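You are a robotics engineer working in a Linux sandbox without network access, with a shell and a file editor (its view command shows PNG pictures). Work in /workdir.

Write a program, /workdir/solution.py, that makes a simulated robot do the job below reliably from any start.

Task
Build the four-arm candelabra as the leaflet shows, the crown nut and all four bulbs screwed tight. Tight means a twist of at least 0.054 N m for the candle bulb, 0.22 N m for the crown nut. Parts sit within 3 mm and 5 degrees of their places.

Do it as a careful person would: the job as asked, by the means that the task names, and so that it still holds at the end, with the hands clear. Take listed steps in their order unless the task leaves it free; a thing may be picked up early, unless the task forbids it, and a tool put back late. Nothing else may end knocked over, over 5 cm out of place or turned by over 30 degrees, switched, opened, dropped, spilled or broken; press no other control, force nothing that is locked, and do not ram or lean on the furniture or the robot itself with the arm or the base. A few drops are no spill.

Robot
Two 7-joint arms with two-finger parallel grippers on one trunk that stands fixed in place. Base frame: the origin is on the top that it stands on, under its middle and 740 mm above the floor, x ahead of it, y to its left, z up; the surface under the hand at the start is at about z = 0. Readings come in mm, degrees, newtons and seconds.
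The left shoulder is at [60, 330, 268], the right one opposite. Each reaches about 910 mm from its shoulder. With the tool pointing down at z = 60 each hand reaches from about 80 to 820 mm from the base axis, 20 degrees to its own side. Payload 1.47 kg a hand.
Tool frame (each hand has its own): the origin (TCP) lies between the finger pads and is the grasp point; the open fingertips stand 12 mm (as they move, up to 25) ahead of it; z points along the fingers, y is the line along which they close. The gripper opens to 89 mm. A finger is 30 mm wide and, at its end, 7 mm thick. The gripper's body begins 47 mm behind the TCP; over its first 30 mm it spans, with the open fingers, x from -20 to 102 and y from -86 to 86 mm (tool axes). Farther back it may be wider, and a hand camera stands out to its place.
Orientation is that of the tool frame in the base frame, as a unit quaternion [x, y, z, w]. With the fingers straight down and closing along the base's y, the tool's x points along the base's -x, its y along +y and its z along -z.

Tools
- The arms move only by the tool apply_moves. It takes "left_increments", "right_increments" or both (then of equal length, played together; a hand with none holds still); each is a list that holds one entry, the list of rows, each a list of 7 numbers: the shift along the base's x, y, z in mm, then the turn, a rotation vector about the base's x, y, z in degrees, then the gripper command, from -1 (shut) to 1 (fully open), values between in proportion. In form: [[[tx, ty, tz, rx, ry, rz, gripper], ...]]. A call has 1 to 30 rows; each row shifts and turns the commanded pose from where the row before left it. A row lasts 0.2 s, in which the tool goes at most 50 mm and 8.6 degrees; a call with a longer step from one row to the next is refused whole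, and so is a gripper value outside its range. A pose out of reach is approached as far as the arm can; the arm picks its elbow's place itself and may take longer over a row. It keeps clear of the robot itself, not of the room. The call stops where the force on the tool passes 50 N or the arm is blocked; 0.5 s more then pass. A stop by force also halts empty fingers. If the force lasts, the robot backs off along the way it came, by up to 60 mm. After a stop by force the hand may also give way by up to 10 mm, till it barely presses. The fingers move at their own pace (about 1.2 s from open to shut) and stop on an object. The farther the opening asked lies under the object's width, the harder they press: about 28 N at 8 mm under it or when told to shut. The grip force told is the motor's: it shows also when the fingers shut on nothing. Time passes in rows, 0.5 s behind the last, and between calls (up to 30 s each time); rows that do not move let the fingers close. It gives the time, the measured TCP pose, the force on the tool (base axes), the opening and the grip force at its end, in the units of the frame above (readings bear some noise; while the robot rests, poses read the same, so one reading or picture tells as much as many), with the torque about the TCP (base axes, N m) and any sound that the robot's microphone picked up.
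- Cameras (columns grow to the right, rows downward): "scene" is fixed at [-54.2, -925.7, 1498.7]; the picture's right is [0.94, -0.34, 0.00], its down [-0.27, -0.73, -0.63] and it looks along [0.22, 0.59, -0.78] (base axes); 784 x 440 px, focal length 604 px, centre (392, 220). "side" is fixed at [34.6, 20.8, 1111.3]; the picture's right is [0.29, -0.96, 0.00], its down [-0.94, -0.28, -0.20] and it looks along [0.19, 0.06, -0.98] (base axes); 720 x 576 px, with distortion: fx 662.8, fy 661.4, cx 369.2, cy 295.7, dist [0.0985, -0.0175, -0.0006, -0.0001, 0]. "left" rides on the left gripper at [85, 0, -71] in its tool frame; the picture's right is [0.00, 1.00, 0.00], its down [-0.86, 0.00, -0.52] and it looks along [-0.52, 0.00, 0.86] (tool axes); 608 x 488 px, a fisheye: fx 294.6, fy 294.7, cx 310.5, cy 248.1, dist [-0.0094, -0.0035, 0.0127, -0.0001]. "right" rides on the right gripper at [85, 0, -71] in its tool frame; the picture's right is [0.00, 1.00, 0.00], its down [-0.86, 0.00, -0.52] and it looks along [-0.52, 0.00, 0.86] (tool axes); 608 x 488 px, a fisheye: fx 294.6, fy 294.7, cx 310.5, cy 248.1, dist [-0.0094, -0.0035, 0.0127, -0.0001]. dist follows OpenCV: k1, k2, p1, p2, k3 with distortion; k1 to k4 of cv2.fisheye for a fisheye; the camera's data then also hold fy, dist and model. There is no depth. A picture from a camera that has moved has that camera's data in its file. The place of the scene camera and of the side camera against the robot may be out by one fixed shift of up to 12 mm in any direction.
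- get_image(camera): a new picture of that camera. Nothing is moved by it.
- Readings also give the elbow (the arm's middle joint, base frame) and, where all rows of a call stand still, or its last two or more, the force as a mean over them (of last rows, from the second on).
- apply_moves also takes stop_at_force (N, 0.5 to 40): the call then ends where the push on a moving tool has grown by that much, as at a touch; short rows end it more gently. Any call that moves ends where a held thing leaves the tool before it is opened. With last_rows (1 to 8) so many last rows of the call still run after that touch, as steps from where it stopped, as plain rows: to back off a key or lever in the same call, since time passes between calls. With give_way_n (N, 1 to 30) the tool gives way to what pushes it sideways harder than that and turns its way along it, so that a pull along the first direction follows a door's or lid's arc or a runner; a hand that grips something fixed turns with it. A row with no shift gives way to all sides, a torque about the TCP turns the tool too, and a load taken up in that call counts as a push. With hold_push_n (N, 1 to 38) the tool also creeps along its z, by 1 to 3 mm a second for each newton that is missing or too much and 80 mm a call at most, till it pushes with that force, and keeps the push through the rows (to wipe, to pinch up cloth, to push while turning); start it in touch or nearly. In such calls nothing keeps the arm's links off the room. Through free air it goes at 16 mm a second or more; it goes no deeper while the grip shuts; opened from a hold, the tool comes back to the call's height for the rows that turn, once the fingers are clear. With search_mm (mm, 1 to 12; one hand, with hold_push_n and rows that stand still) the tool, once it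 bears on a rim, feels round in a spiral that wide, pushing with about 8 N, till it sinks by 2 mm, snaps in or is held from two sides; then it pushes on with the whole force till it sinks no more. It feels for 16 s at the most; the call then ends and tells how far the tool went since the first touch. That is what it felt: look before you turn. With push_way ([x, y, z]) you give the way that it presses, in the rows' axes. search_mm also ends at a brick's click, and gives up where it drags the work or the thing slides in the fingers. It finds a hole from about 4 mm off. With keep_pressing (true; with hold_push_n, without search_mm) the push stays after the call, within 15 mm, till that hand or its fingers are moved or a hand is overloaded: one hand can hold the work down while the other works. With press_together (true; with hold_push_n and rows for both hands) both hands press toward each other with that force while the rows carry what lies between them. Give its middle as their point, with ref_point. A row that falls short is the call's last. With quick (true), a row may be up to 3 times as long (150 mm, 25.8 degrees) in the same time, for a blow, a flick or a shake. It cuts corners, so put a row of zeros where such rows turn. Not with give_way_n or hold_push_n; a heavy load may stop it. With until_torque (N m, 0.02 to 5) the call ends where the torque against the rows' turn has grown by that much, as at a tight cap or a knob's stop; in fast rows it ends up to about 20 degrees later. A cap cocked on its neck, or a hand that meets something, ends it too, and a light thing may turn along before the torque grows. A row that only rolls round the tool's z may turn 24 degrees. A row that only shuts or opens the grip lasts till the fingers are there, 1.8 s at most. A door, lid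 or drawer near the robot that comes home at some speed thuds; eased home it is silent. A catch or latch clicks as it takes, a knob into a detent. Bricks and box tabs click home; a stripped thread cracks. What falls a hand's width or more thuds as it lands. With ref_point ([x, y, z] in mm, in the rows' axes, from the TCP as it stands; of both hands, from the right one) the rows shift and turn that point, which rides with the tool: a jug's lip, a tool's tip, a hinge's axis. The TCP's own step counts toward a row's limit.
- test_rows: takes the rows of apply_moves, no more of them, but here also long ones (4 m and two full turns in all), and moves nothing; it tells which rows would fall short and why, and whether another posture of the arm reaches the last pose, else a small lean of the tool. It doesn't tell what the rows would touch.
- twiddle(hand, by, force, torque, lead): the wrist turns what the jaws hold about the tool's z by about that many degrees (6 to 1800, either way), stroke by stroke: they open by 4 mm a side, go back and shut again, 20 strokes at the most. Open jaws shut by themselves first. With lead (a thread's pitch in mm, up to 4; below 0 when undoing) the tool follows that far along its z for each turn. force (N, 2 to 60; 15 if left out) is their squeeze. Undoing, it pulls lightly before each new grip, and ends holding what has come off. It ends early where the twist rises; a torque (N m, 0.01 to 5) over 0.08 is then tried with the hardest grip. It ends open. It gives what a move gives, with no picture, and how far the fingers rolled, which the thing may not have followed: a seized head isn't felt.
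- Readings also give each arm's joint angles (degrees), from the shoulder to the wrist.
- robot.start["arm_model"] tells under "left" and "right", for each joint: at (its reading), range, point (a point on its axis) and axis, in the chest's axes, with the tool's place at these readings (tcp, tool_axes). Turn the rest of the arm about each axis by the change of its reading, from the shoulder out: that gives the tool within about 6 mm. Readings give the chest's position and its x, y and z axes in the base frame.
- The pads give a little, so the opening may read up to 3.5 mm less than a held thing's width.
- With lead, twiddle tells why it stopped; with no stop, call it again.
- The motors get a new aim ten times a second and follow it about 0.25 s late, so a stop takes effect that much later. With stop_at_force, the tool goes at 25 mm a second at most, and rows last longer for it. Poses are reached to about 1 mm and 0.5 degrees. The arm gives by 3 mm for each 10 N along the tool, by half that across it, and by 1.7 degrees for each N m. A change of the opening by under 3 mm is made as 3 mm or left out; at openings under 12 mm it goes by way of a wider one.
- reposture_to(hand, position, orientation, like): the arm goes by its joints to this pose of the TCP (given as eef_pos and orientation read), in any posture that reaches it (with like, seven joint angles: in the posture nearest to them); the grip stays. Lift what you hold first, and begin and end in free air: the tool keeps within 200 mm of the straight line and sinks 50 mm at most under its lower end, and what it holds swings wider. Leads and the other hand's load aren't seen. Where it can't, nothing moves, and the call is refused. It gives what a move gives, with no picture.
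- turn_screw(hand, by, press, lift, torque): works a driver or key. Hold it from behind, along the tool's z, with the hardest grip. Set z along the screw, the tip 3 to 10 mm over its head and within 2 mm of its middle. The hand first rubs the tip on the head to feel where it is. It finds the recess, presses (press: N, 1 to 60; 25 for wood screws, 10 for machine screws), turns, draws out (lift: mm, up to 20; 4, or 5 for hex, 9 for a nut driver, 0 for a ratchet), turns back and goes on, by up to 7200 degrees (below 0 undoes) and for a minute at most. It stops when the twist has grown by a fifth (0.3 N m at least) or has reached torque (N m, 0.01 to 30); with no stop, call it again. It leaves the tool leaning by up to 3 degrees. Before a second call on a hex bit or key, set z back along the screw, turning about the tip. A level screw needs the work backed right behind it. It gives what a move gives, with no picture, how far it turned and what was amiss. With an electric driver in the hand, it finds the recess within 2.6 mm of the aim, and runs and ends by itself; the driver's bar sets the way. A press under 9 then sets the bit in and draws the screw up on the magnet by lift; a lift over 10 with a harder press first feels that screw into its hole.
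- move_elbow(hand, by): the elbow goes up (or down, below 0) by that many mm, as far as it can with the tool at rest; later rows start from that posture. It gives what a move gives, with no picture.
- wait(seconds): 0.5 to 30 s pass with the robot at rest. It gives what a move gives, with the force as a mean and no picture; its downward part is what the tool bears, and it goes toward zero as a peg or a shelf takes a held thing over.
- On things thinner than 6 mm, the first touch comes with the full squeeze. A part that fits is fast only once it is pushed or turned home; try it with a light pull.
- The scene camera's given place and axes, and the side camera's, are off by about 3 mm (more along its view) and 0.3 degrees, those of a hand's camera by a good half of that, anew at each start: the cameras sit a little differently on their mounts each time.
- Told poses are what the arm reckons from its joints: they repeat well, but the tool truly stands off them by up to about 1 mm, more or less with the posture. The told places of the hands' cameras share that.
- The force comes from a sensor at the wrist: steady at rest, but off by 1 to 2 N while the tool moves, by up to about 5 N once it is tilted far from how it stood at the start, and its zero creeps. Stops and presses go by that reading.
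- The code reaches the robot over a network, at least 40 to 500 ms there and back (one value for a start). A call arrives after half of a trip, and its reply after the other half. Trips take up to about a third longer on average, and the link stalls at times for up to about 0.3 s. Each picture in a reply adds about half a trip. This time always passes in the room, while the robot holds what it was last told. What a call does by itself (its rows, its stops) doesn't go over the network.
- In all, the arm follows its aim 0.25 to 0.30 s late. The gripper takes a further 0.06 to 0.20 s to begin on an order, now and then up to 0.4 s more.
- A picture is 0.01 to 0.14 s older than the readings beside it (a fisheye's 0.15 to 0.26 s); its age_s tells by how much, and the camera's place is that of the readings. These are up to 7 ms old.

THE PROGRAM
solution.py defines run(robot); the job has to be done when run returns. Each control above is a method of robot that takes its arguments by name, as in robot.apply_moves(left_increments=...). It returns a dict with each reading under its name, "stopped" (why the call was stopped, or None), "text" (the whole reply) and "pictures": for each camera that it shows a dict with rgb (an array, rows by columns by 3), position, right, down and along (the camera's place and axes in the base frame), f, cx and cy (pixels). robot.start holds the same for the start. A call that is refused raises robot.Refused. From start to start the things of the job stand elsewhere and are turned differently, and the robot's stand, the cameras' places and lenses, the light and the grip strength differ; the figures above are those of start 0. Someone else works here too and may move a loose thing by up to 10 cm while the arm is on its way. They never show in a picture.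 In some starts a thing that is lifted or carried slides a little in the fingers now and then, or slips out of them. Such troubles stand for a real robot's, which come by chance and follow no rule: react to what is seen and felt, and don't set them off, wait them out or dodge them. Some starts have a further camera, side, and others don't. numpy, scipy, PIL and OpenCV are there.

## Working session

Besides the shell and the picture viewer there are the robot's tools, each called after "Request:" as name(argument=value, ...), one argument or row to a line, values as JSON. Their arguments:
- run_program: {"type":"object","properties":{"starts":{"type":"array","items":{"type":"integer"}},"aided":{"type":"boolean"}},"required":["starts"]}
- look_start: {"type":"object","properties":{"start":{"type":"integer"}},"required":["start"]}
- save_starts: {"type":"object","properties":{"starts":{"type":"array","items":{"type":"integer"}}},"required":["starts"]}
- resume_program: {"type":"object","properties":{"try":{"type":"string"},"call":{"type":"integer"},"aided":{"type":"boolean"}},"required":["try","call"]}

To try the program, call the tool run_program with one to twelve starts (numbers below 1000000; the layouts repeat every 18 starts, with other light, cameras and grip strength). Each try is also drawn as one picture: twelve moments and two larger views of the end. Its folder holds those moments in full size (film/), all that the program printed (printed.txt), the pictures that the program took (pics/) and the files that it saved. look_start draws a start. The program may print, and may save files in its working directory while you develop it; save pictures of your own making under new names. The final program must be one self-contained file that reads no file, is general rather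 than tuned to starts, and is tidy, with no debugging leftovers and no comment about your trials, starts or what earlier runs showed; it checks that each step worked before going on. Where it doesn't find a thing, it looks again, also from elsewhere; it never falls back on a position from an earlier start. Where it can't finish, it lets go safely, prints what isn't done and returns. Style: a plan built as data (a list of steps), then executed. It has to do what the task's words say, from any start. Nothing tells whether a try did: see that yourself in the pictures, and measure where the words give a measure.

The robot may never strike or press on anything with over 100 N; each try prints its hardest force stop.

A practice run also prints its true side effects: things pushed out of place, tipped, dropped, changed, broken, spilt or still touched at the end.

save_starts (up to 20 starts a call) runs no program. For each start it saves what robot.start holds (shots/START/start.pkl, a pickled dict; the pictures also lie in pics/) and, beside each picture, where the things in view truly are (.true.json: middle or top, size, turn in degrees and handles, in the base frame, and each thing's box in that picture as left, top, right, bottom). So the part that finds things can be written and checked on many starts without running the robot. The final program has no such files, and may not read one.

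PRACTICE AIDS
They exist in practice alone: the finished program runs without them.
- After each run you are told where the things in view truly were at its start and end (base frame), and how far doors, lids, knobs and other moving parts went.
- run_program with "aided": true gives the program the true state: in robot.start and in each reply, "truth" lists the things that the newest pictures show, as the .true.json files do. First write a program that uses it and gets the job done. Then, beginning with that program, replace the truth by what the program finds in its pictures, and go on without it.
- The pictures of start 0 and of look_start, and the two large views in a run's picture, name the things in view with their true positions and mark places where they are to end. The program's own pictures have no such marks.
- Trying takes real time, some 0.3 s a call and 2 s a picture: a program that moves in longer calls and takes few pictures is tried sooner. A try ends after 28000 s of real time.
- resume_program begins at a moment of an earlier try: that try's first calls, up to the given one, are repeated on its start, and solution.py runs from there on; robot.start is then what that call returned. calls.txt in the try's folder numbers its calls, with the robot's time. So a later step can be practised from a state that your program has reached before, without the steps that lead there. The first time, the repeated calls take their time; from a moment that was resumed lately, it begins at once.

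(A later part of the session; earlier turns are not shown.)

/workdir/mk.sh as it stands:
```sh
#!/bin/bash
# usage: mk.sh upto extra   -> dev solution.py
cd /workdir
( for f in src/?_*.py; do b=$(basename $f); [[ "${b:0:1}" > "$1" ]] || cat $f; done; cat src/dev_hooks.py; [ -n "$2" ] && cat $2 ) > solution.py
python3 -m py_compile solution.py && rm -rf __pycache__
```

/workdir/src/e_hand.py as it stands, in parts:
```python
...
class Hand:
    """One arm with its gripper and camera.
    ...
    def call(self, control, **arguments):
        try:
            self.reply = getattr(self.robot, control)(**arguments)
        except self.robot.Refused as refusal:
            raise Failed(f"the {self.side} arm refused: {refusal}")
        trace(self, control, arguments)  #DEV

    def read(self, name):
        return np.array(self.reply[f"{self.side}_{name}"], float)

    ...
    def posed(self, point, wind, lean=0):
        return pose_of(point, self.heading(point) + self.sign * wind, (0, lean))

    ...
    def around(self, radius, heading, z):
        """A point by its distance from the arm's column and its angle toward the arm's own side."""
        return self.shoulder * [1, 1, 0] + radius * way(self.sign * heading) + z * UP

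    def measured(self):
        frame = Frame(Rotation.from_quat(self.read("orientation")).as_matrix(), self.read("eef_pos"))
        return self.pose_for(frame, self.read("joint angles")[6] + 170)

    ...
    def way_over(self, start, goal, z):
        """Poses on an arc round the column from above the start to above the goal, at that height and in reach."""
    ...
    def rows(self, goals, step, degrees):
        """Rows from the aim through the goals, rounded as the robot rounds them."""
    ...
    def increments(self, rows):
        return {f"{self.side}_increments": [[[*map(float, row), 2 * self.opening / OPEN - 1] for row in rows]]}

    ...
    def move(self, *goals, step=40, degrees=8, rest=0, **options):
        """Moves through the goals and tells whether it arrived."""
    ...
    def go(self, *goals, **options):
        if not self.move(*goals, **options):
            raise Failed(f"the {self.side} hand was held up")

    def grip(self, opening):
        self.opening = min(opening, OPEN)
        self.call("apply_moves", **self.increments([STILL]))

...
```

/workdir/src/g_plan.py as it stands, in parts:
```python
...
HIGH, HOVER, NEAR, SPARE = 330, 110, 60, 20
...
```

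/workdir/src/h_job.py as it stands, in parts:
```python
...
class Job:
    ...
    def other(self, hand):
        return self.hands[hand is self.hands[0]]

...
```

```bash
cd /workdir; cat runs/023_start9/printed.txt | cut -c1-220; grep "^   \. .* l " runs/022_start9/log.txt | grep -o "^   \. [0-9.]* l [a-z]* \[[^]]*\]\| j .*" | head -5;  grep -n "STEP\|TAKE\|SET\|FAILED" runs/022_start9/log.txt | cut -c1-160 | head -70
```

```text
start [  61.  -21.  -21.  114.   -8.   86. -139.] [372.8 120.1 362.8   0.   -0.1  -0.1]
at 82 [-37. -48. -30. 138. -22.  86.  10.]
  repostured [ -7. -67. -42. 135. -39. 102.  31.] 19.0 None
   lean 0 the arm would meet the | the arm would meet the | the arm would meet the | joint 2, 4 at its end  | the arm would meet the | joint 2, 4 at its end  | the arm would meet the
   lean 15 the arm would meet the | ok | the arm would meet the | ok | ok | ok | the arm would meet the
   lean 25 the arm would meet the | ok | ok | ok | ok | ok | ok
   lean 35 ok | ok | ok | ok | ok | ok | ok
   lean 45 ok | ok | ok | ok | ok | ok | ok
  repostured [-121.  -46.   27.  138.   19.   85.  -36.] 24.2 None
   lean 0 the arm would meet the | the arm would meet the | the arm would meet the | joint 2, 4 at its end  | the arm would meet the | joint 2, 4 at its end  | the arm would meet the
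   lean 15 the arm would meet the | ok | the arm would meet the | ok | ok | ok | the arm would meet the
   lean 25 the arm would meet the | ok | ok | ok | ok | ok | ok
   lean 35 ok | ok | ok | ok | ok | ok | ok
   lean 45 ok | ok | ok | ok | ok | ok | ok
at -71 [ 80. -40.  -7. 139.  -4.  81. -10.]
  repostured [132. -57. -38. 137. -32.  93.  22.] 36.7 None
   lean 0 the arm would meet the | the arm would meet the | the arm would meet the | the arm would meet the | the arm would meet the | the arm would meet the | the arm would meet the
   lean 15 the arm would meet the | the arm would meet the | the arm would meet the | ok | ok | the arm would meet the | the arm would meet the
   lean 25 the arm would meet the | the arm would meet the | the arm would meet the | ok | ok | the arm would meet the | the arm would meet the
   lean 35 ok | the arm would meet the | the arm would meet the | ok | ok | the arm would meet the | the arm would meet the
   lean 45 ok | the arm would meet the | the arm would meet the | ok | ok | the arm would meet the | the arm would meet the
  repostured [ 24. -49.  32. 138.  23.  87. -41.] 41.8 None
   lean 0 the arm would meet the | the arm would meet the | the arm would meet the | the arm would meet the | the arm would meet the | the arm would meet the | the arm would meet the
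   lean 15 the arm would meet the | the arm would meet the | the arm would meet the | the arm would meet the | the arm would meet the | the arm would meet the | the arm would meet the
   lean 25 the arm would meet the | the arm would meet the | the arm would meet the | ok | ok | the arm would meet the | the arm would meet the
   lean 35 ok | the arm would meet the | the arm would meet the | ok | ok | the arm would meet the | the arm would meet the
   lean 45 ok | the arm would meet the | the arm would meet the | ok | ok | the arm would meet the | the arm would meet the
at 0 [ 85. -75. -43. 134. -44. 110.  39.]
  repostured [-56. -54.  36. 137.  28.  90. -47.] 53.5 None
   lean 0 the arm would meet the | the arm would meet the | the arm would meet the | the arm would meet the | the arm would meet the | the arm would meet the | the arm would meet the
   lean 15 the arm would meet the | the arm would meet the | the arm would meet the | the arm would meet the | the arm would meet the | the arm would meet the | the arm would meet the
   lean 25 the arm would meet the | the arm would meet the | the arm would meet the | the arm would meet the | ok | the arm would meet the | the arm would meet the
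   lean 35 the arm would meet the | the arm would meet the | the arm would meet the | the arm would meet the | ok | the arm would meet the | the arm would meet the
   lean 45 ok | the arm would meet the | the arm would meet the | the arm would meet the | ok | the arm would meet the | the arm would meet the
  repostured [-52. -52.  34. 138.  26.  89. -44.] 56.6 None
   lean 0 the arm would meet the | the arm would meet the | the arm would meet the | the arm would meet the | the arm would meet the | the arm would meet the | the arm would meet the
   lean 15 the arm would meet the | the arm would meet the | the arm would meet the | the arm would meet the | the arm would meet the | the arm would meet the | the arm would meet the
   lean 25 the arm would meet the | the arm would meet the | the arm would meet the | the arm would meet the | ok | the arm would meet the | the arm would meet the
   lean 35 the arm would meet the | the arm would meet the | the arm would meet the | the arm would meet the | ok | the arm would meet the | the arm would meet the
   lean 45 ok | the arm would meet the | the arm would meet the | the arm would meet the | ok | the arm would meet the | the arm would meet the
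at 130 [-110.  -40.    7.  139.    5.   81.  -20.]
  repostured [-30. -63. -41. 136. -36.  98.  28.] 65.7 None
   lean 0 the arm would meet the | the arm would meet the | the arm would meet the | the arm would meet the | the arm would meet the | the arm would meet the | the arm would meet the
   lean 15 the arm would meet the | the arm would meet the | the arm would meet the | ok | ok | the arm would meet the | the arm would meet the
   lean 25 the arm would meet the | the arm would meet the | the arm would meet the | ok | ok | the arm would meet the | the arm would meet the
   lean 35 ok | the arm would meet the | the arm would meet the | ok | ok | the arm would meet the | the arm would meet the
   lean 45 ok | the arm would meet the | the arm would meet the | ok | ok | the arm would meet the | the arm would meet the
  repostured [-122.  -42.   16.  139.   10.   82.  -27.] 70.6 None
   lean 0 the arm would meet the | the arm would meet the | the arm would meet the | the arm would meet the | the arm would meet the | the arm would meet the | the arm would meet the
   lean 15 the arm would meet the | the arm would meet the | the arm would meet the | ok | ok | the arm would meet the | the arm would meet the
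   lean 25 the arm would meet the | the arm would meet the | the arm would meet the | ok | ok | the arm would meet the | the arm would meet the
   lean 35 ok | the arm would meet the | the arm would meet the | ok | ok | the arm would meet the | the arm would meet the
   lean 45 ok | the arm would meet the | the arm would meet the | ok | ok | the arm would meet the | the arm would meet the
   . 1.2 l wait [372.8 120.1 362.8   0.   -0.1  -0.1]
   . 12.7 l apply [209.3 589.7 362.2 149.9  -0.   20. ]
   . 14.1 l apply [209.9 589.5 330.3 149.9  -0.   20. ]
   . 17.8 l apply [378.9 416.  330.  105.3  -0.1  19.9]
   . 21.0 l apply [558.1 373.4 329.8  94.9  -0.   20. ]
3:STEP find the stand and the parts 0
57:STEP set in arm 1 0
58:TAKE arm left [339.4 390.7  54.9] [377.8 395.6  61.6 187.2  -0.1   2.2] 4.94
73:SET arm 1 [302.2  45.  109.5 131.4  -0.6   0.5] 2.25
93:STEP set in arm 2 0
94:TAKE arm left [360.6 212.   55.2] [399.1 216.9  61.7 187.1   0.2   1.8] 5.53
109:SET arm 0 [344.5  42.4 109.3  41.4  -0.7  -0.3] 2.88
129:STEP set in arm 3 0
130:TAKE arm left [346.2 331.1  55. ] [384.6 336.   61.7 187.1   0.5   2.1] 5.54
145:SET arm 2 [299.6   2.9 109.4 221.6   0.8  -0.3] 2.77
165:STEP set in arm 4 0
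166:TAKE arm left [353.5 271.5  54.9] [391.9 276.3  61.6 187.1   0.4   2.2] 6.54
181:SET arm 3 [341.9   0.8 109.4 -47.9   0.1   0.8] 3.92
204:STEP set on the crown nut 0
205:TAKE crown nut right [125.4 -98.4  23. ] [125.4 -98.4  30.6  -0.3   0.    0. ] 1.49
222:SET crown nut 0 [321.3  22.8 126.8  26.9   0.5   0.5] 1.03
237:STEP screw the crown nut tight 0
251:STEP set on drip cup 1 0
252:TAKE drip cup left [222.3 418.1   7. ] [222.7 418.1  28.8 180.1  -0.  -15. ] 3.67
268:SET drip cup 0 [403.4  97.1 132.2 251.5  -0.  -15. ] 1.5
287:STEP set on drip cup 2 0
288:TAKE drip cup left [184.6 208.4   7. ] [185.  208.2  28.8 150.   -0.  -15. ] 3.31
303:SET drip cup 1 [249.3 104.3 132.1  -4.    0.  -14.8] 1.48
322:STEP set on drip cup 3 0
323:TAKE drip cup left [ 76.3 450.    7. ] [ 76.6 451.   30.1 255.1   0.  -25. ] 5.85
325:TAKE drip cup left [ 76.3 450.    7. ] [ 76.3 451.   30.1 270.1   0.  -25. ] 5.86
327:TAKE drip cup left [ 76.3 450.    7. ] [ 76.8 450.9  30.1 240.1  -0.  -25. ] 6.04
329:TAKE drip cup left [ 76.3 450.    7. ] [ 76.  451.   30.1 285.1  -0.  -25. ] 6.05
331:TAKE drip cup left [ 96.3 225.8   7. ] [ 96.5 224.8  30.1 104.8  -0.  -25. ] 6.37
333:FAILED set on drip cup 3 the left hand has no clear way
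361:STEP set on drip cup 3 1
362:TAKE drip cup left [ 77.  450.6   7. ] [ 77.3 451.6  30.1 254.9   0.  -25. ] 6.32
365:TAKE drip cup left [ 77.  450.6   7. ] [ 77.  451.7  30.1 269.9  -0.  -25. ] 6.32
367:TAKE drip cup left [ 77.  450.6   7. ] [ 77.5 451.5  30.1 239.9   0.  -25. ] 6.5
369:TAKE drip cup left [ 77.  450.6   7. ] [ 76.7 451.6  30.1 284.9   0.  -25. ] 6.52
371:TAKE drip cup left [ 77.  450.6   7. ] [ 77.7 451.4  30.1 224.9  -0.  -25. ] 6.87
373:TAKE drip cup left [ 96.3 226.1   7. ] [ 96.6 225.1  30.1 105.   -0.  -25. ] 6.88
384:FAILED set on drip cup 3 the left hand was held up
435:STEP set on drip cup 3 2
436:TAKE drip cup left [ 76.9 449.5   7. ] [ 77.2 450.5  30.1 254.8  -0.  -25. ] 5.87
438:TAKE drip cup left [ 76.9 449.5   7. ] [ 76.9 450.5  30.1 269.8   0.  -25. ] 5.88
440:TAKE drip cup left [ 76.9 449.5   7. ] [ 77.4 450.4  30.1 239.8   0.  -25. ] 6.06
442:TAKE drip cup left [ 76.9 449.5   7. ] [ 76.6 450.5  30.1 284.8   0.  -25. ] 6.07
444:TAKE drip cup left [ 76.9 449.5   7. ] [ 77.6 450.2  30.1 224.8  -0.  -25. ] 6.43
446:TAKE drip cup left [ 76.9 449.5   7. ] [ 76.4 450.4  30.1 299.8  -0.  -25. ] 6.45
448:TAKE drip cup left [ 76.9 449.5   7. ] [ 75.5 450.9  30.6 134.8   0.   35. ] 8.6
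450:TAKE drip cup left [ 76.9 449.5   7. ] [ 75.9 451.2  30.6 119.8   0.   35. ] 8.95
452:TAKE drip cup left [ 76.9 449.5   7. ] [ 78.6 450.4  30.6 389.8   0.   35. ] 9.02
454:TAKE drip cup left [ 76.9 449.5   7. ] [ 75.3 452.3  30.2 119.8   0.   45. ] 9.23
456:TAKE drip cup left [ 95.9 225.9   7. ] [ 96.2 224.9  30.1 104.7  -0.  -25. ] 9.37
458:TAKE drip cup left [ 95.9 225.9   7. ] [ 96.5 225.   30.1 119.7  -0.  -25. ] 9.41
460:FAILED set on drip cup 3 no drip cup is in reach
488:STEP set on drip cup 3 3
489:TAKE drip cup left [ 75.9 449.2   7. ] [ 76.2 450.2  30.1 255.   -0.  -25. ] 6.4
492:TAKE drip cup left [ 75.9 449.2   7. ] [ 75.9 450.2  30.1 270.    0.  -25. ] 6.4
494:TAKE drip cup left [ 75.9 449.2   7. ] [ 76.4 450.1  30.1 240.    0.  -25. ] 6.58
496:TAKE drip cup left [ 75.9 449.2   7. ] [ 75.7 450.2  30.1 285.    0.  -25. ] 6.59
498:TAKE drip cup left [ 75.9 449.2   7. ] [ 76.7 449.9  30.1 225.   -0.  -25. ] 6.95
500:TAKE drip cup left [ 75.9 449.2   7. ] [ 75.4 450.1  30.1 300.   -0.  -25. ] 6.96
502:TAKE drip cup left [ 75.9 449.2   7. ] [ 74.5 450.6  30.6 135.    0.   35. ] 9.2
504:TAKE drip cup left [ 75.9 449.2   7. ] [ 74.9 450.9  30.6 120.    0.   35. ] 9.51
506:TAKE drip cup left [ 75.9 449.2   7. ] [ 77.6 450.2  30.6 390.    0.   35. ] 9.59
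508:TAKE drip cup left [ 75.9 449.2   7. ] [ 74.3 452.   30.2 120.    0.   45. ] 9.73
510:TAKE drip cup left [ 95.8 225.2   7. ] [ 96.1 224.2  30.1 104.8  -0.  -25. ] 9.84
525:SET drip cup 3 [392.6 -62.1 133.8  55.7   0.2 -25. ] 2.5
544:STEP set on drip cup 4 0
545:TAKE drip cup left [ 75.9 449.2   7. ] [ 76.2 450.2  30.1 255.   -0.  -25. ] 5.9
552:FAILED set on drip cup 4 the left hand was held up
579:STEP set on drip cup 4 1
580:TAKE drip cup left [ 77.1 450.4   7. ] [ 77.3 451.4  30.1 254.9  -0.  -25. ] 6.33
```

```bash
cd /workdir; cat > /tmp/x2.py <<'E'

def run(robot):
    hand=Hand(robot,'left'); other=Hand(robot,'right')
    def J(): return hand.read('joint angles').round(), hand.read('elbow'), hand.reply['time']
    print('start',J(), hand.aim)
    other.go(*other.way_over(other.aim, other.posed(other.around(280,40,HIGH),120), HIGH))
    hand.grip(68)
    def test(goals):
        t=robot.test_rows(**hand.increments(hand.rows(goals,400,90)))['text']
        return 'ok' if 'fall short' not in t else t[t.index('(')+1:][:60]
    for heading,radius,z,wind in ((82,280,300,165),(-60,280,300,60),(20,500,200,250),(60,240,300,300),(-30,400,250,20),(110,280,300,165)):
        top=hand.posed(hand.around(radius,heading,z),wind)
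        print(hand.move(*hand.way_over(hand.aim,top,300),top))
        print('at',heading,J())
        for k in range(2):
            try:
                hand.call('move_elbow',hand='left',by=200)
                print('  elbow',J(),hand.reply['stopped'], hand.measured()-top, hand.reply['text'][:200].replace('\n',' | ') if k==0 and heading==82 else '')
            except Failed as e:
                print(e)
        print([k for k in hand.reply if not k.startswith(('left','right'))])
    print(hand.reply['text'])
E
./mk.sh z /tmp/x2.py
```

```text
(no output)
```

Request:
run_program(
  starts=[9],
)

```text
start 9: the program ran to its end; ended at 74 s after 27 calls; force stops 0; side effects: none; picture: runs/024_start9/film.png
truly, at the start (base frame, mm): candelabra stand middle [322.0, 23.0, 55.0], turned -49.0 degrees; candelabra arm middle [339.0, 391.0, 54.0], turned -173.0 degrees; enamel drip cup middle [76.0, 451.0, 7.0], turned -113.0 degrees; candle sleeve middle [268.0, -126.0, 19.0], turned -73.0 degrees; candelabra arm middle [346.0, 332.0, 54.0], turned -173.0 degrees; enamel drip cup middle [222.0, 419.0, 7.0], turned -74.0 degrees; candle sleeve middle [214.0, -168.0, 19.0], turned -96.0 degrees; candelabra arm middle [353.0, 272.0, 54.0], turned -173.0 degrees; enamel drip cup middle [96.0, 227.0, 7.0], turned -120.0 degrees; candle sleeve middle [253.0, -288.0, 19.0], turned -84.0 degrees; candelabra arm middle [360.0, 213.0, 54.0], turned -173.0 degrees; enamel drip cup middle [184.0, 210.0, 7.0], turned -99.0 degrees; candle sleeve middle [240.0, -366.0, 19.0], turned -95.0 degrees; candle bulb middle [354.0, -146.0, 51.0], turned 92.0 degrees; candle bulb middle [356.0, -206.0, 51.0], turned 92.0 degrees; candle bulb middle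 [359.0, -266.0, 51.0], turned 92.0 degrees
truly, at the end (base frame, mm): candelabra stand middle [322.0, 23.0, 55.0], turned -49.0 degrees; candelabra arm middle [339.0, 391.0, 54.0], turned -173.0 degrees; enamel drip cup middle [76.0, 451.0, 7.0], turned -113.0 degrees; candle sleeve middle [268.0, -126.0, 19.0], turned -73.0 degrees; candelabra arm middle [346.0, 332.0, 54.0], turned -173.0 degrees; enamel drip cup middle [222.0, 419.0, 7.0], turned -74.0 degrees; candle sleeve middle [214.0, -168.0, 19.0], turned -96.0 degrees; candelabra arm middle [353.0, 272.0, 54.0], turned -173.0 degrees; enamel drip cup middle [96.0, 227.0, 7.0], turned -120.0 degrees; candle sleeve middle [253.0, -288.0, 19.0], turned -84.0 degrees; candelabra arm middle [360.0, 213.0, 54.0], turned -173.0 degrees; enamel drip cup middle [184.0, 210.0, 7.0], turned -99.0 degrees; candle sleeve middle [240.0, -366.0, 19.0], turned -95.0 degrees; candle bulb middle [354.0, -146.0, 51.0], turned 92.0 degrees; candle bulb middle [356.0, -206.0, 51.0], turned 92.0 degrees; candle bulb middle [359.0, -266.0, 51.0], turned 92.0 degrees
70.]), array([145. , 359. , 551.9]), 40.9)
  elbow (array([-18.,   7.,  -2., 113.,   0.,  60.,  70.]), array([144. , 359. , 551.9]), 41.8) None [ 0.5 -0.1 -0.1  0.   0.   0.2] 
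  elbow (array([-18.,   7.,  -2., 113.,   0.,  60.,  70.]), array([144. , 359. , 551.9]), 42.7) None [ 0.5 -0.  -0.1  0.   0.   0.2] 
['stopped', 'text', 'time', 'chest position', 'chest axes', 'pictures']
True
at 60 (array([-48., -49.,  -8., 144.,  -6.,  85., 127.]), array([-71. , 194.1, 498.1]), 46.5)
  elbow (array([-48., -49.,  -8., 144.,  -6.,  85., 127.]), array([-71.2, 195.1, 498.9]), 47.5) None [ 0.2 -0.7 -0.3  0.   0.2  0. ] 
  elbow (array([-48., -49.,  -8., 144.,  -6.,  85., 127.]), array([-71.2, 195.1, 498.9]), 48.4) None [ 0.2 -0.7 -0.3  0.   0.2 -0.1] 
['stopped', 'text', 'time', 'chest position', 'chest axes', 'pictures']
True
at -30 (array([  69.,  -18.,  -35.,  128.,  -11.,   67., -151.]), array([ 71. , 385. , 560.1]), 60.0)
  elbow (array([  35.,  -14.,   -4.,  128.,   -1.,   66., -159.]), array([ 45. , 344.9, 565.1]), 61.5) None [-0.3 -0.   0.4  0.1  0.1  0.1] 
  elbow (array([  35.,  -14.,   -4.,  128.,   -1.,   66., -159.]), array([ 45. , 344.9, 565.1]), 62.4) None [-0.1  0.2  0.7  0.1 -0.   0.1] 
['stopped', 'text', 'time', 'chest position', 'chest axes', 'pictures']
True
at 110 (array([-70., -46., -27., 138., -20.,  85.,   7.]), array([-23.7, 169.1, 502.9]), 72.2)
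  elbow (array([-88., -42., -16., 139., -11.,  82.,  -3.]), array([ 39.9, 174. , 521.1]), 73.4) None [-0.1  0.1  0.3 -0.1 -0.2  0. ] 
  elbow (array([-102.,  -40.,   -6.,  139.,   -4.,   81.,  -11.]), array([ 86.9, 184.2, 526. ]), 74.5) None [-0.1  0.1  0.3 -0.1 -0.2  0. ] 
['stopped', 'text', 'time', 'chest position', 'chest axes', 'pictures']
time: 74.5
left_eef_pos: [-36.0, 593.2, 300.3]
left_orientation: [0.676, 0.737, -0.001, -0.001]
left_wrist_force: [0.1, -0.2, -0.1]
left_moment: [0.03, 0.01, -0.01]
left_width: 68.0
left_grasp_force: 0.1
left_joint angles: [-102.4, -39.9, -5.5, 139.2, -3.7, 80.6, -11.1]
left_elbow: [86.9, 184.2, 526.0]
left hand out of reach, approached as far as the arm can: row 1
right_eef_pos: [274.8, -510.1, 329.6]
right_orientation: [0.985, 0.174, 0.001, -0.002]
right_wrist_force: [-0.4, 0.5, 0.1]
right_moment: [-0.08, -0.07, 0.0]
right_width: 88.7
right_grasp_force: 0.0
right_joint angles: [-1.9, -44.7, -25.1, 133.1, -17.0, 88.7, -40.0]
right_elbow: [-112.9, -346.1, 510.0]
chest position: [-0.1, 0.0, 268.0]
chest axes: [[1.0, 0.0, 0.0], [0.0, 1.0, 0.0], [0.0, 0.0, 1.0]]
```

```bash
cd /workdir; sed -n 372,385p runs/022_start9/log.txt | cut -c1-250; sed -n 545,553p runs/022_start9/log.txt | cut -c1-250; echo; grep "STEP\|TAKE\|SET\|FAILED\|CALIB" runs/022_start8/log.txt | cut -c1-170 | head -60; grep SURVEY runs/022_start8/log.txt | sed 's/array//g' | sed -n 3p
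```

```text
   unreachable left [ 77.7 451.4  30.1 224.9  -0.  -25. ] left hand would fall short: row 6 (row 6: joint 1, 2 at its end (1 is at the shoulder); short by 21.0 mm and 0.0 degrees; another posture of the arm reaches the last pose)
TAKE drip cup left [ 96.3 226.1   7. ] [ 96.6 225.1  30.1 105.   -0.  -25. ] 6.88
   . 676.4 l apply [274.2 509.9 330.  239.7   0.1   0.1] F [-0.3 -0.2 -0.4] Mz 0.0 w 67.7 j7 85.9  
   . 683.1 l apply [120.3 143.2 229.9 104.9   0.  -25. ] F [-0.4  0.4 -0.1] Mz -0.03 w 67.7 j7 40.2  
   . 684.7 l apply [108.4 180.2 130.3 104.9   0.  -24.9] F [-0.4  0.5 -0.3] Mz -0.02 w 67.7 j7 41.1  
   # pic 76
   MEASURE 0.87 [ 96.1 226.    0. ] [ 0.   0.  -0.1]
   . 686.3 l apply [103.  200.5  84.3 104.9   0.  -24.9] F [-0.2  0.5 -0.2] Mz -0.01 w 67.7 j7 40.7  
   # pic 77
   MEASURE 0.83 [ 96.1 226.    0. ] [ 0.   0.  -0.1]
   . 688.3 l apply [ 99.8 214.9  52.1 104.9   0.1 -25. ] F [-0.4  0.5 -0.2] Mz -0.02 w 67.7 j7 57.0  
   . 690.5 l apply [ 97.3 221.2  37.2 104.9   0.1 -25. ] F [-0.3  0.6 -0.3] Mz -0.02 w 67.7 j7 61.5 {'stop_at_force': 6} {'left hand out of reach, approached as far as the arm can': "row 6 (row 6: the arm would meet the robot's body; short by 4.0 mm 
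FAILED set on drip cup 3 the left hand was held up
   . 691.7 l apply [ 97.9 222.4  37.4 104.9   0.1 -25. ] F [-0.3  0.3 -0.3] Mz -0.02 w 87.7 j7 61.2  
TAKE drip cup left [ 75.9 449.2   7. ] [ 76.2 450.2  30.1 255.   -0.  -25. ] 5.9
   . 971.6 l apply [378.3 -83.2 188.5  55.6   0.4 -25.2] F [-0.4 -0.2 -0.9] Mz -0.02 w 68.0 j7 -67.1  
   . 978.4 l apply [118.2 555.5 208.4 248.4  -0.1 -24.6] F [ 0.2 -0.7  0. ] Mz -0.02 w 68.0 j7 45.4  
   . 980.4 l apply [ 88.5 494.8 129.5 255.4  -0.1 -24.9] F [ 0.5 -0.4  0. ] Mz -0.03 w 68.0 j7 65.1  
   # pic 116
   MEASURE 0.89 [ 76.9 451.3   0. ] [0.  0.  0.1]
   . 981.5 l apply [ 85.8 481.9  96.9 255.4  -0.  -25. ] F [ 0.3 -0.4 -0.1] Mz -0.02 w 68.0 j7 71.3  {'left hand out of reach, approached as far as the arm can': 'row 2 (row 2: joint 1, 2 at its end (1 is at the shoulder); short by 13.0 mm and 0.0 de
FAILED set on drip cup 4 the left hand was held up
   . 986.1 l apply [209.7 590.4 329.6 260.   -0.   19.9] F [-0.3  0.1 -0.5] Mz -0.02 w 68.0 j7 80.1  

STEP find the stand and the parts 0
CALIBRATED right 5 0.06 [ 2.6  0.2 -3.  -0.  -0.2  0. ] [343.3  69.8  -0.1] 2.88
CALIBRATED left 5 0.09 [-3.1  0.8  2.9 -0.2  0.1  0.1] [345.7  73.6  -0.1] 15.26
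CALIBRATED right 5 0.06 [ 2.5  0.3 -3.2  0.  -0.1  0.1] [346.   71.3  -0.1] 8.98
CALIBRATED left 5 0.09 [-3.1  0.9  2.9 -0.2  0.   0.1] [346.2  72.7  -0.1] 13.89
CALIBRATED right 5 0.68 [ 2.4 -0.  -3.3 -0.1 -0.1 -0. ] [415.3 121.5  -0.6] -20.64
CALIBRATED left 5 0.75 [-3.4  1.3  2.6 -0.1  0.3  0.3] [415.3 121.9  -0.5] -20.76
STEP set in arm 1 0
TAKE arm left [415.5 382.4  54.9] [454.2 382.9  61.7 180.7  -0.3   2.1] 4.99
SET arm 3 [404.8  94.4 109.5 249.    0.6  -0.5] 2.36
STEP set in arm 2 0
TAKE arm left [416.4 322.6  54.8] [455.1 323.2  61.6 180.8  -0.    2.2] 5.01
SET arm 1 [425.8 150.  109.2  69.1  -0.6   0.5] 2.37
STEP set in arm 3 0
TAKE arm left [414.5 442.4  54.9] [453.3 442.7  61.6 180.6  -0.6   2.2] 5.63
SET arm 2 [387.6 131.8 109.3 159.2  -0.8  -0.1] 2.97
STEP set in arm 4 0
FAILED set in arm 4 no arm is in reach
STEP set in arm 4 1
FAILED set in arm 4 no arm is in reach
STEP set in arm 4 2
FAILED set in arm 4 no arm is in reach
STEP set in arm 4 3
FAILED set in arm 4 no arm is in reach
STEP set in arm 4 4
FAILED set in arm 4 no arm is in reach
SURVEY [('leaflet', ([580. , 110. , 134.7]), -3), ('arm rack', ([424., 353.,  23.]), 180), ('bulb rack', ([ 424., -200.,   14.]), -168), ('stand', ([415.3, 121.9,  54.5]), -21), ('arm', ([417.3, 262.7,  54.8]), -179), ('arm', ([416.4, 322.6,  54.8]), -179), ('arm', ([414.5, 442.4,  54.9]), -179), ('arm', ([415.5, 382.4,  54.9]), -179), ('crown nut', ([170., -11.,  23.]), -3), ('drip cup', ([134.3, 170.2,   7. ]), 0), ('drip cup', ([183.8, 307.6,   7. ]), -1), ('drip cup', ([238.7, 420.3,   7. ]), 0), ('drip cup', ([149.9, 388.5,   7. ]), 0), ('sleeve', ([ 231.3, -315.8,   19.1]), -1), ('sleeve', ([ 305.6, -223.6,   19.1]), 1), ('sleeve', ([ 295.2, -170.5,   19.1]), 0), ('sleeve', ([310.1, -69.1,  19.1]), 0), ('bulb', ([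 404.5, -111.8,   51. ]), 0), ('bulb', ([ 442.2, -288. ,   51. ]), 0), ('bulb', ([ 417. , -170.3,   51. ]), 1), ('bulb', ([ 429.6, -229.1,   51. ]), -1)]
```

View /workdir/v/m.png

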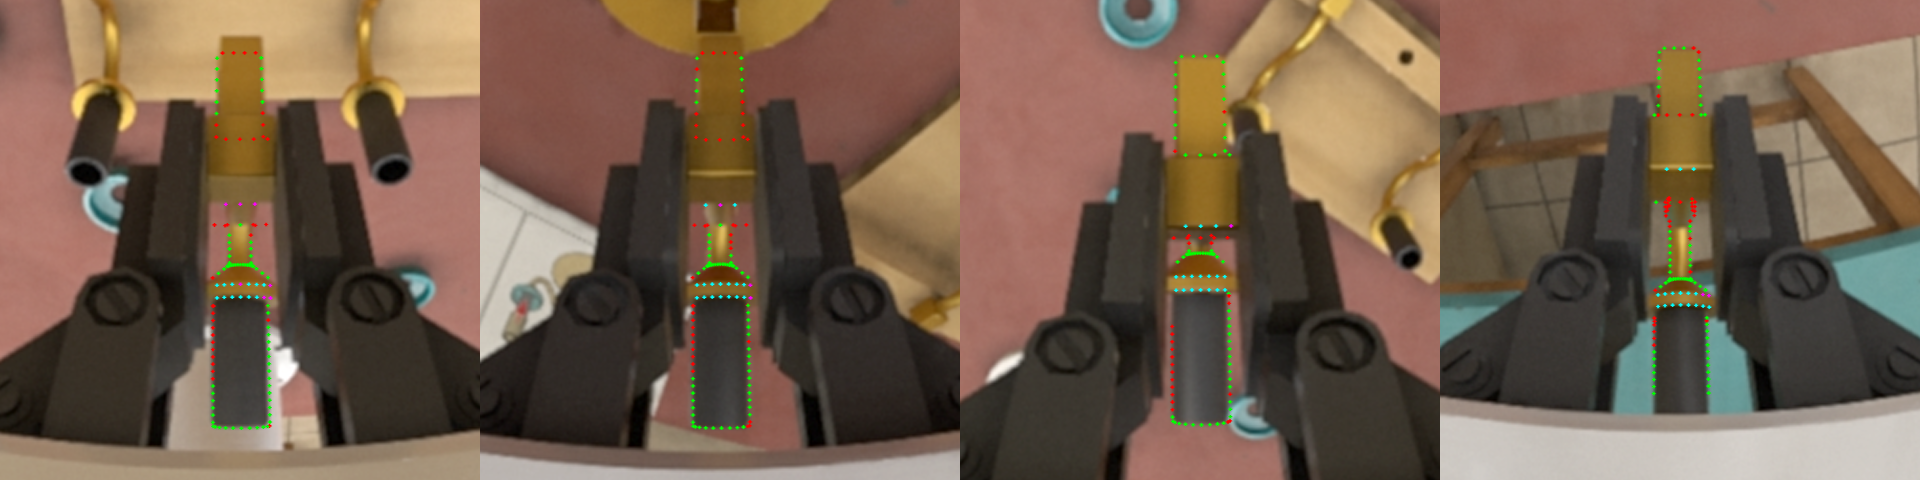

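```bash
cd /workdir; python3 - <<'E'
import glob,re,numpy as np,collections
np.set_printoptions(suppress=True,precision=2,linewidth=170)
G=collections.defaultdict(list)
for f in sorted(glob.glob('runs/02[12]_start*/log.txt')):
    if 'start7' in f: continue
    for l in open(f):
        m=re.match(r'\s+GAUGE (\d+) ([a-z ]+) ([\d.]+) \[(.*?)\] ([\d.]+) \[(.*?)\] \[(.*?)\]',l)
        if m:
            G[m[2]].append([float(m[3]),*map(float,m[4].split()),float(m[5]),*map(float,m[6].split()),*map(float,m[7].split())])
for k,v in G.items():
    v=np.array(v); print(k,len(v)); print(' kept',np.percentile(v[:,0],[0,2,10,50,90]),'gain',np.percentile(v[:,4]-v[:,0],[50,90,98,100]),'steady',np.percentile(np.hypot(v[:,1],v[:,2]),[50,90,98,100]))
    print(' free x,z,swing',v[:,[5,7,9]].mean(0),v[:,[5,7,9]].std(0),abs(v[:,[5,7,9]]).max(0))
E
grep -h "STEP\|TOUCH\|PRESSED\|SEARCHED" runs/022_start[345]/log.txt | sed 's/STEP set [io]n //; s/  */ /g' | tr -d '\n' | sed 's/\(arm\|drip cup\|sleeve\|bulb\|the crown nut\) /\n\1 /g' | grep "TOUCH" | cut -c1-200
```

```text
arm 105
 kept [0.42 0.46 0.52 0.62 0.69] gain [0.   0.03 0.05 0.08] steady [0.2  0.48 0.73 1.  ]
 free x,z,swing [ 0.32 -0.39 -0.01] [0.25 0.37 0.31] [0.8 1.3 0.7]
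crown nut 24
 kept [0.46 0.47 0.55 0.74 0.78] gain [0.01 0.04 0.08 0.09] steady [0.1  0.28 0.55 0.6 ]
 free x,z,swing [ 0.09 -0.22 -0.4 ] [0.22 0.3  0.44] [0.6 0.7 1.1]
drip cup 93
 kept [0.52 0.55 0.62 0.69 0.8 ] gain [0.   0.02 0.04 0.07] steady [0.1 0.4 0.7 1. ]
 free x,z,swing [-0.57  0.59 -0.13] [0.34 0.34 0.18] [1.4 1.2 0.6]
sleeve 84
 kept [0.5  0.54 0.62 0.67 0.74] gain [0.   0.02 0.03 0.07] steady [0.1  0.47 0.78 1.3 ]
 free x,z,swing [-0.21  0.12 -0.13] [0.36 0.29 0.2 ] [1.4 1.2 0.5]
bulb 84
 kept [0.3  0.38 0.5  0.79 0.88] gain [0.02 0.08 0.13 0.26] steady [0.1  0.37 1.   1.4 ]
 free x,z,swing [-0.24  0.05  0.52] [0.65 0.83 0.87] [1.8 2.7 1.9]
arm 1 0 TOUCH [ 0.4 -1.1 21.3] PRESSED [ 0.7 -1.5 21.3] SEARCHED [0.6 1.3 0.4]
arm 2 0 TOUCH [-0.4 -0.9 18.6] PRESSED [-0.8 -0.7 4.4]
arm 3 0 TOUCH [-0.8 0.4 0.7]
arm 4 0 TOUCH [-0.1 -0.5 16.3] PRESSED [ 0.2 -0.8 0.3]
the crown nut 0 TOUCH [0.1 0.6 9.2]STEP screw 
drip cup 1 0 TOUCH [0.5 0.1 0.7]
drip cup 2 0 TOUCH [0.5 0.2 1. ]
drip cup 3 0 TOUCH [ 0.6 -0.6 1.1]
drip cup 4 0 TOUCH [ 0.4 -0. 0.7]
sleeve 1 0 TOUCH [-0.7 -0.1 0.3]
sleeve 2 0 TOUCH [ 0.5 0.2 36.7] PRESSED [ 0.5 -0.1 25. ] SEARCHED [ 0.3 -1.8 0.6]
sleeve 3 0 TOUCH [-0.1 0.3 0.5]
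sleeve 4 0 TOUCH [0.3 0.7 0.6]
bulb 1 0 TOUCH [1. 0.6 8. ]STEP screw 
bulb 2 0 TOUCH [-0.1 1.3 13.2] PRESSED [-0.7 -0.1 8.7]STEP screw 
bulb 3 0 TOUCH [ 0.7 1.3 13.2] PRESSED [0.5 1.2 8.4]STEP screw 
bulb 4 0 TOUCH [-0.5 0. 8.4]STEP screw 
arm 1 0 TOUCH [ 0.6 -0.6 19.7] PRESSED [ 1.5 -0.2 4.1]
arm 2 1 TOUCH [ 0.1 0.3 19.1] PRESSED [-0.9 -0.1 6.8] SEARCHED [-0.5 -0.1 -0.7]
arm 3 0 TOUCH [ 0.3 -0.1 19. ] PRESSED [0. 0.9 8.8] SEARCHED [-0.3 0.8 -0.3]
arm 4 0 TOUCH [-0.2 -0.4 -0.3]
the crown nut 0 TOUCH [ 0.1 -0.1 8.5]STEP screw 
drip cup 1 0 TOUCH [ 0.3 -0.4 -0.4]
drip cup 2 0 TOUCH [-0. 0.4 0.2]
drip cup 3 0 TOUCH [-0.2 -0.4 0.3]
drip cup 4 0 TOUCH [-0. -0.2 0.4]
sleeve 1 0 TOUCH [-0.7 0.4 0. ]
sleeve 2 0 TOUCH [ 0.8 0.5 18.8] PRESSED [ 0.7 0.2 11.7] SEARCHED [ 2.9 -1.3 -0.5]
sleeve 3 0 TOUCH [-0.3 0.2 -0.8]
sleeve 4 0 TOUCH [ 0. 0.1 -0.5]
bulb 1 0 TOUCH [ 0.6 -0.5 7.7]STEP screw 
bulb 2 0 TOUCH [1.4 0.3 6.9]STEP screw 
bulb 3 0 TOUCH [0.9 0.5 7.7]STEP screw 
bulb 4 0 TOUCH [-0.5 -1. 7.8]STEP screw 
arm 1 0 TOUCH [-0.2 0. 18. ] PRESSED [ 0.1 -0.2 0.8]
arm 2 0 TOUCH [-0.1 0.5 19.1] PRESSED [0.4 0.5 4.5]
arm 3 0 TOUCH [-0.4 -0.1 1. ]
arm 4 0 TOUCH [ 0.5 -0.3 15.5] PRESSED [ 0.8 -0.6 0.6]
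the crown nut 0 TOUCH [ 0.3 -0.5 10.3]STEP screw 
drip cup 1 0 TOUCH [ 0.3 -0.7 24.2] PRESSED [ 0.2 -0.6 12.8] SEARCHED [0.5 1.3 0.4]
drip cup 2 0 TOUCH [0.2 0.1 1.2]
drip cup 3 0 TOUCH [ 0.1 -0. 1.3]
drip cup 4 0 TOUCH [ 0.3 -0.5 0.9]
sleeve 1 0 TOUCH [ 0.1 -0.2 36.5] PRESSED [ 0.1 -0.1 25.9] SEARCHED [-0.8 -2.6 0.9]
sleeve 2 0 TOUCH [-0.2 -0.3 36.3] PRESSED [ 0. -0.4 25.2] SEARCHED [ 1.1 -1.2 1.1]
sleeve 3 0 TOUCH [0.6 0.2 0.9]
sleeve 4 0 TOUCH [ 0.5 -0.2 0.7]
bulb 1 0 TOUCH [ 0.2 -0.2 12.6] PRESSED [ 0.2 -0.2 9.2]STEP screw 
bulb 2 0 TOUCH [ 0.1 -0. 14.9] PRESSED [ 0.8 -0.3 13.9] SEARCHED [ 0.1 -1. 8.9]STEP screw 
bulb 3 0 TOUCH [ 0.5 -0.2 8.8]STEP screw 
bulb 4 0 TOUCH [ 1.3 0.2 15.5] PRESSED [ 1.2 -0.8 11.1]STEP screw 
```

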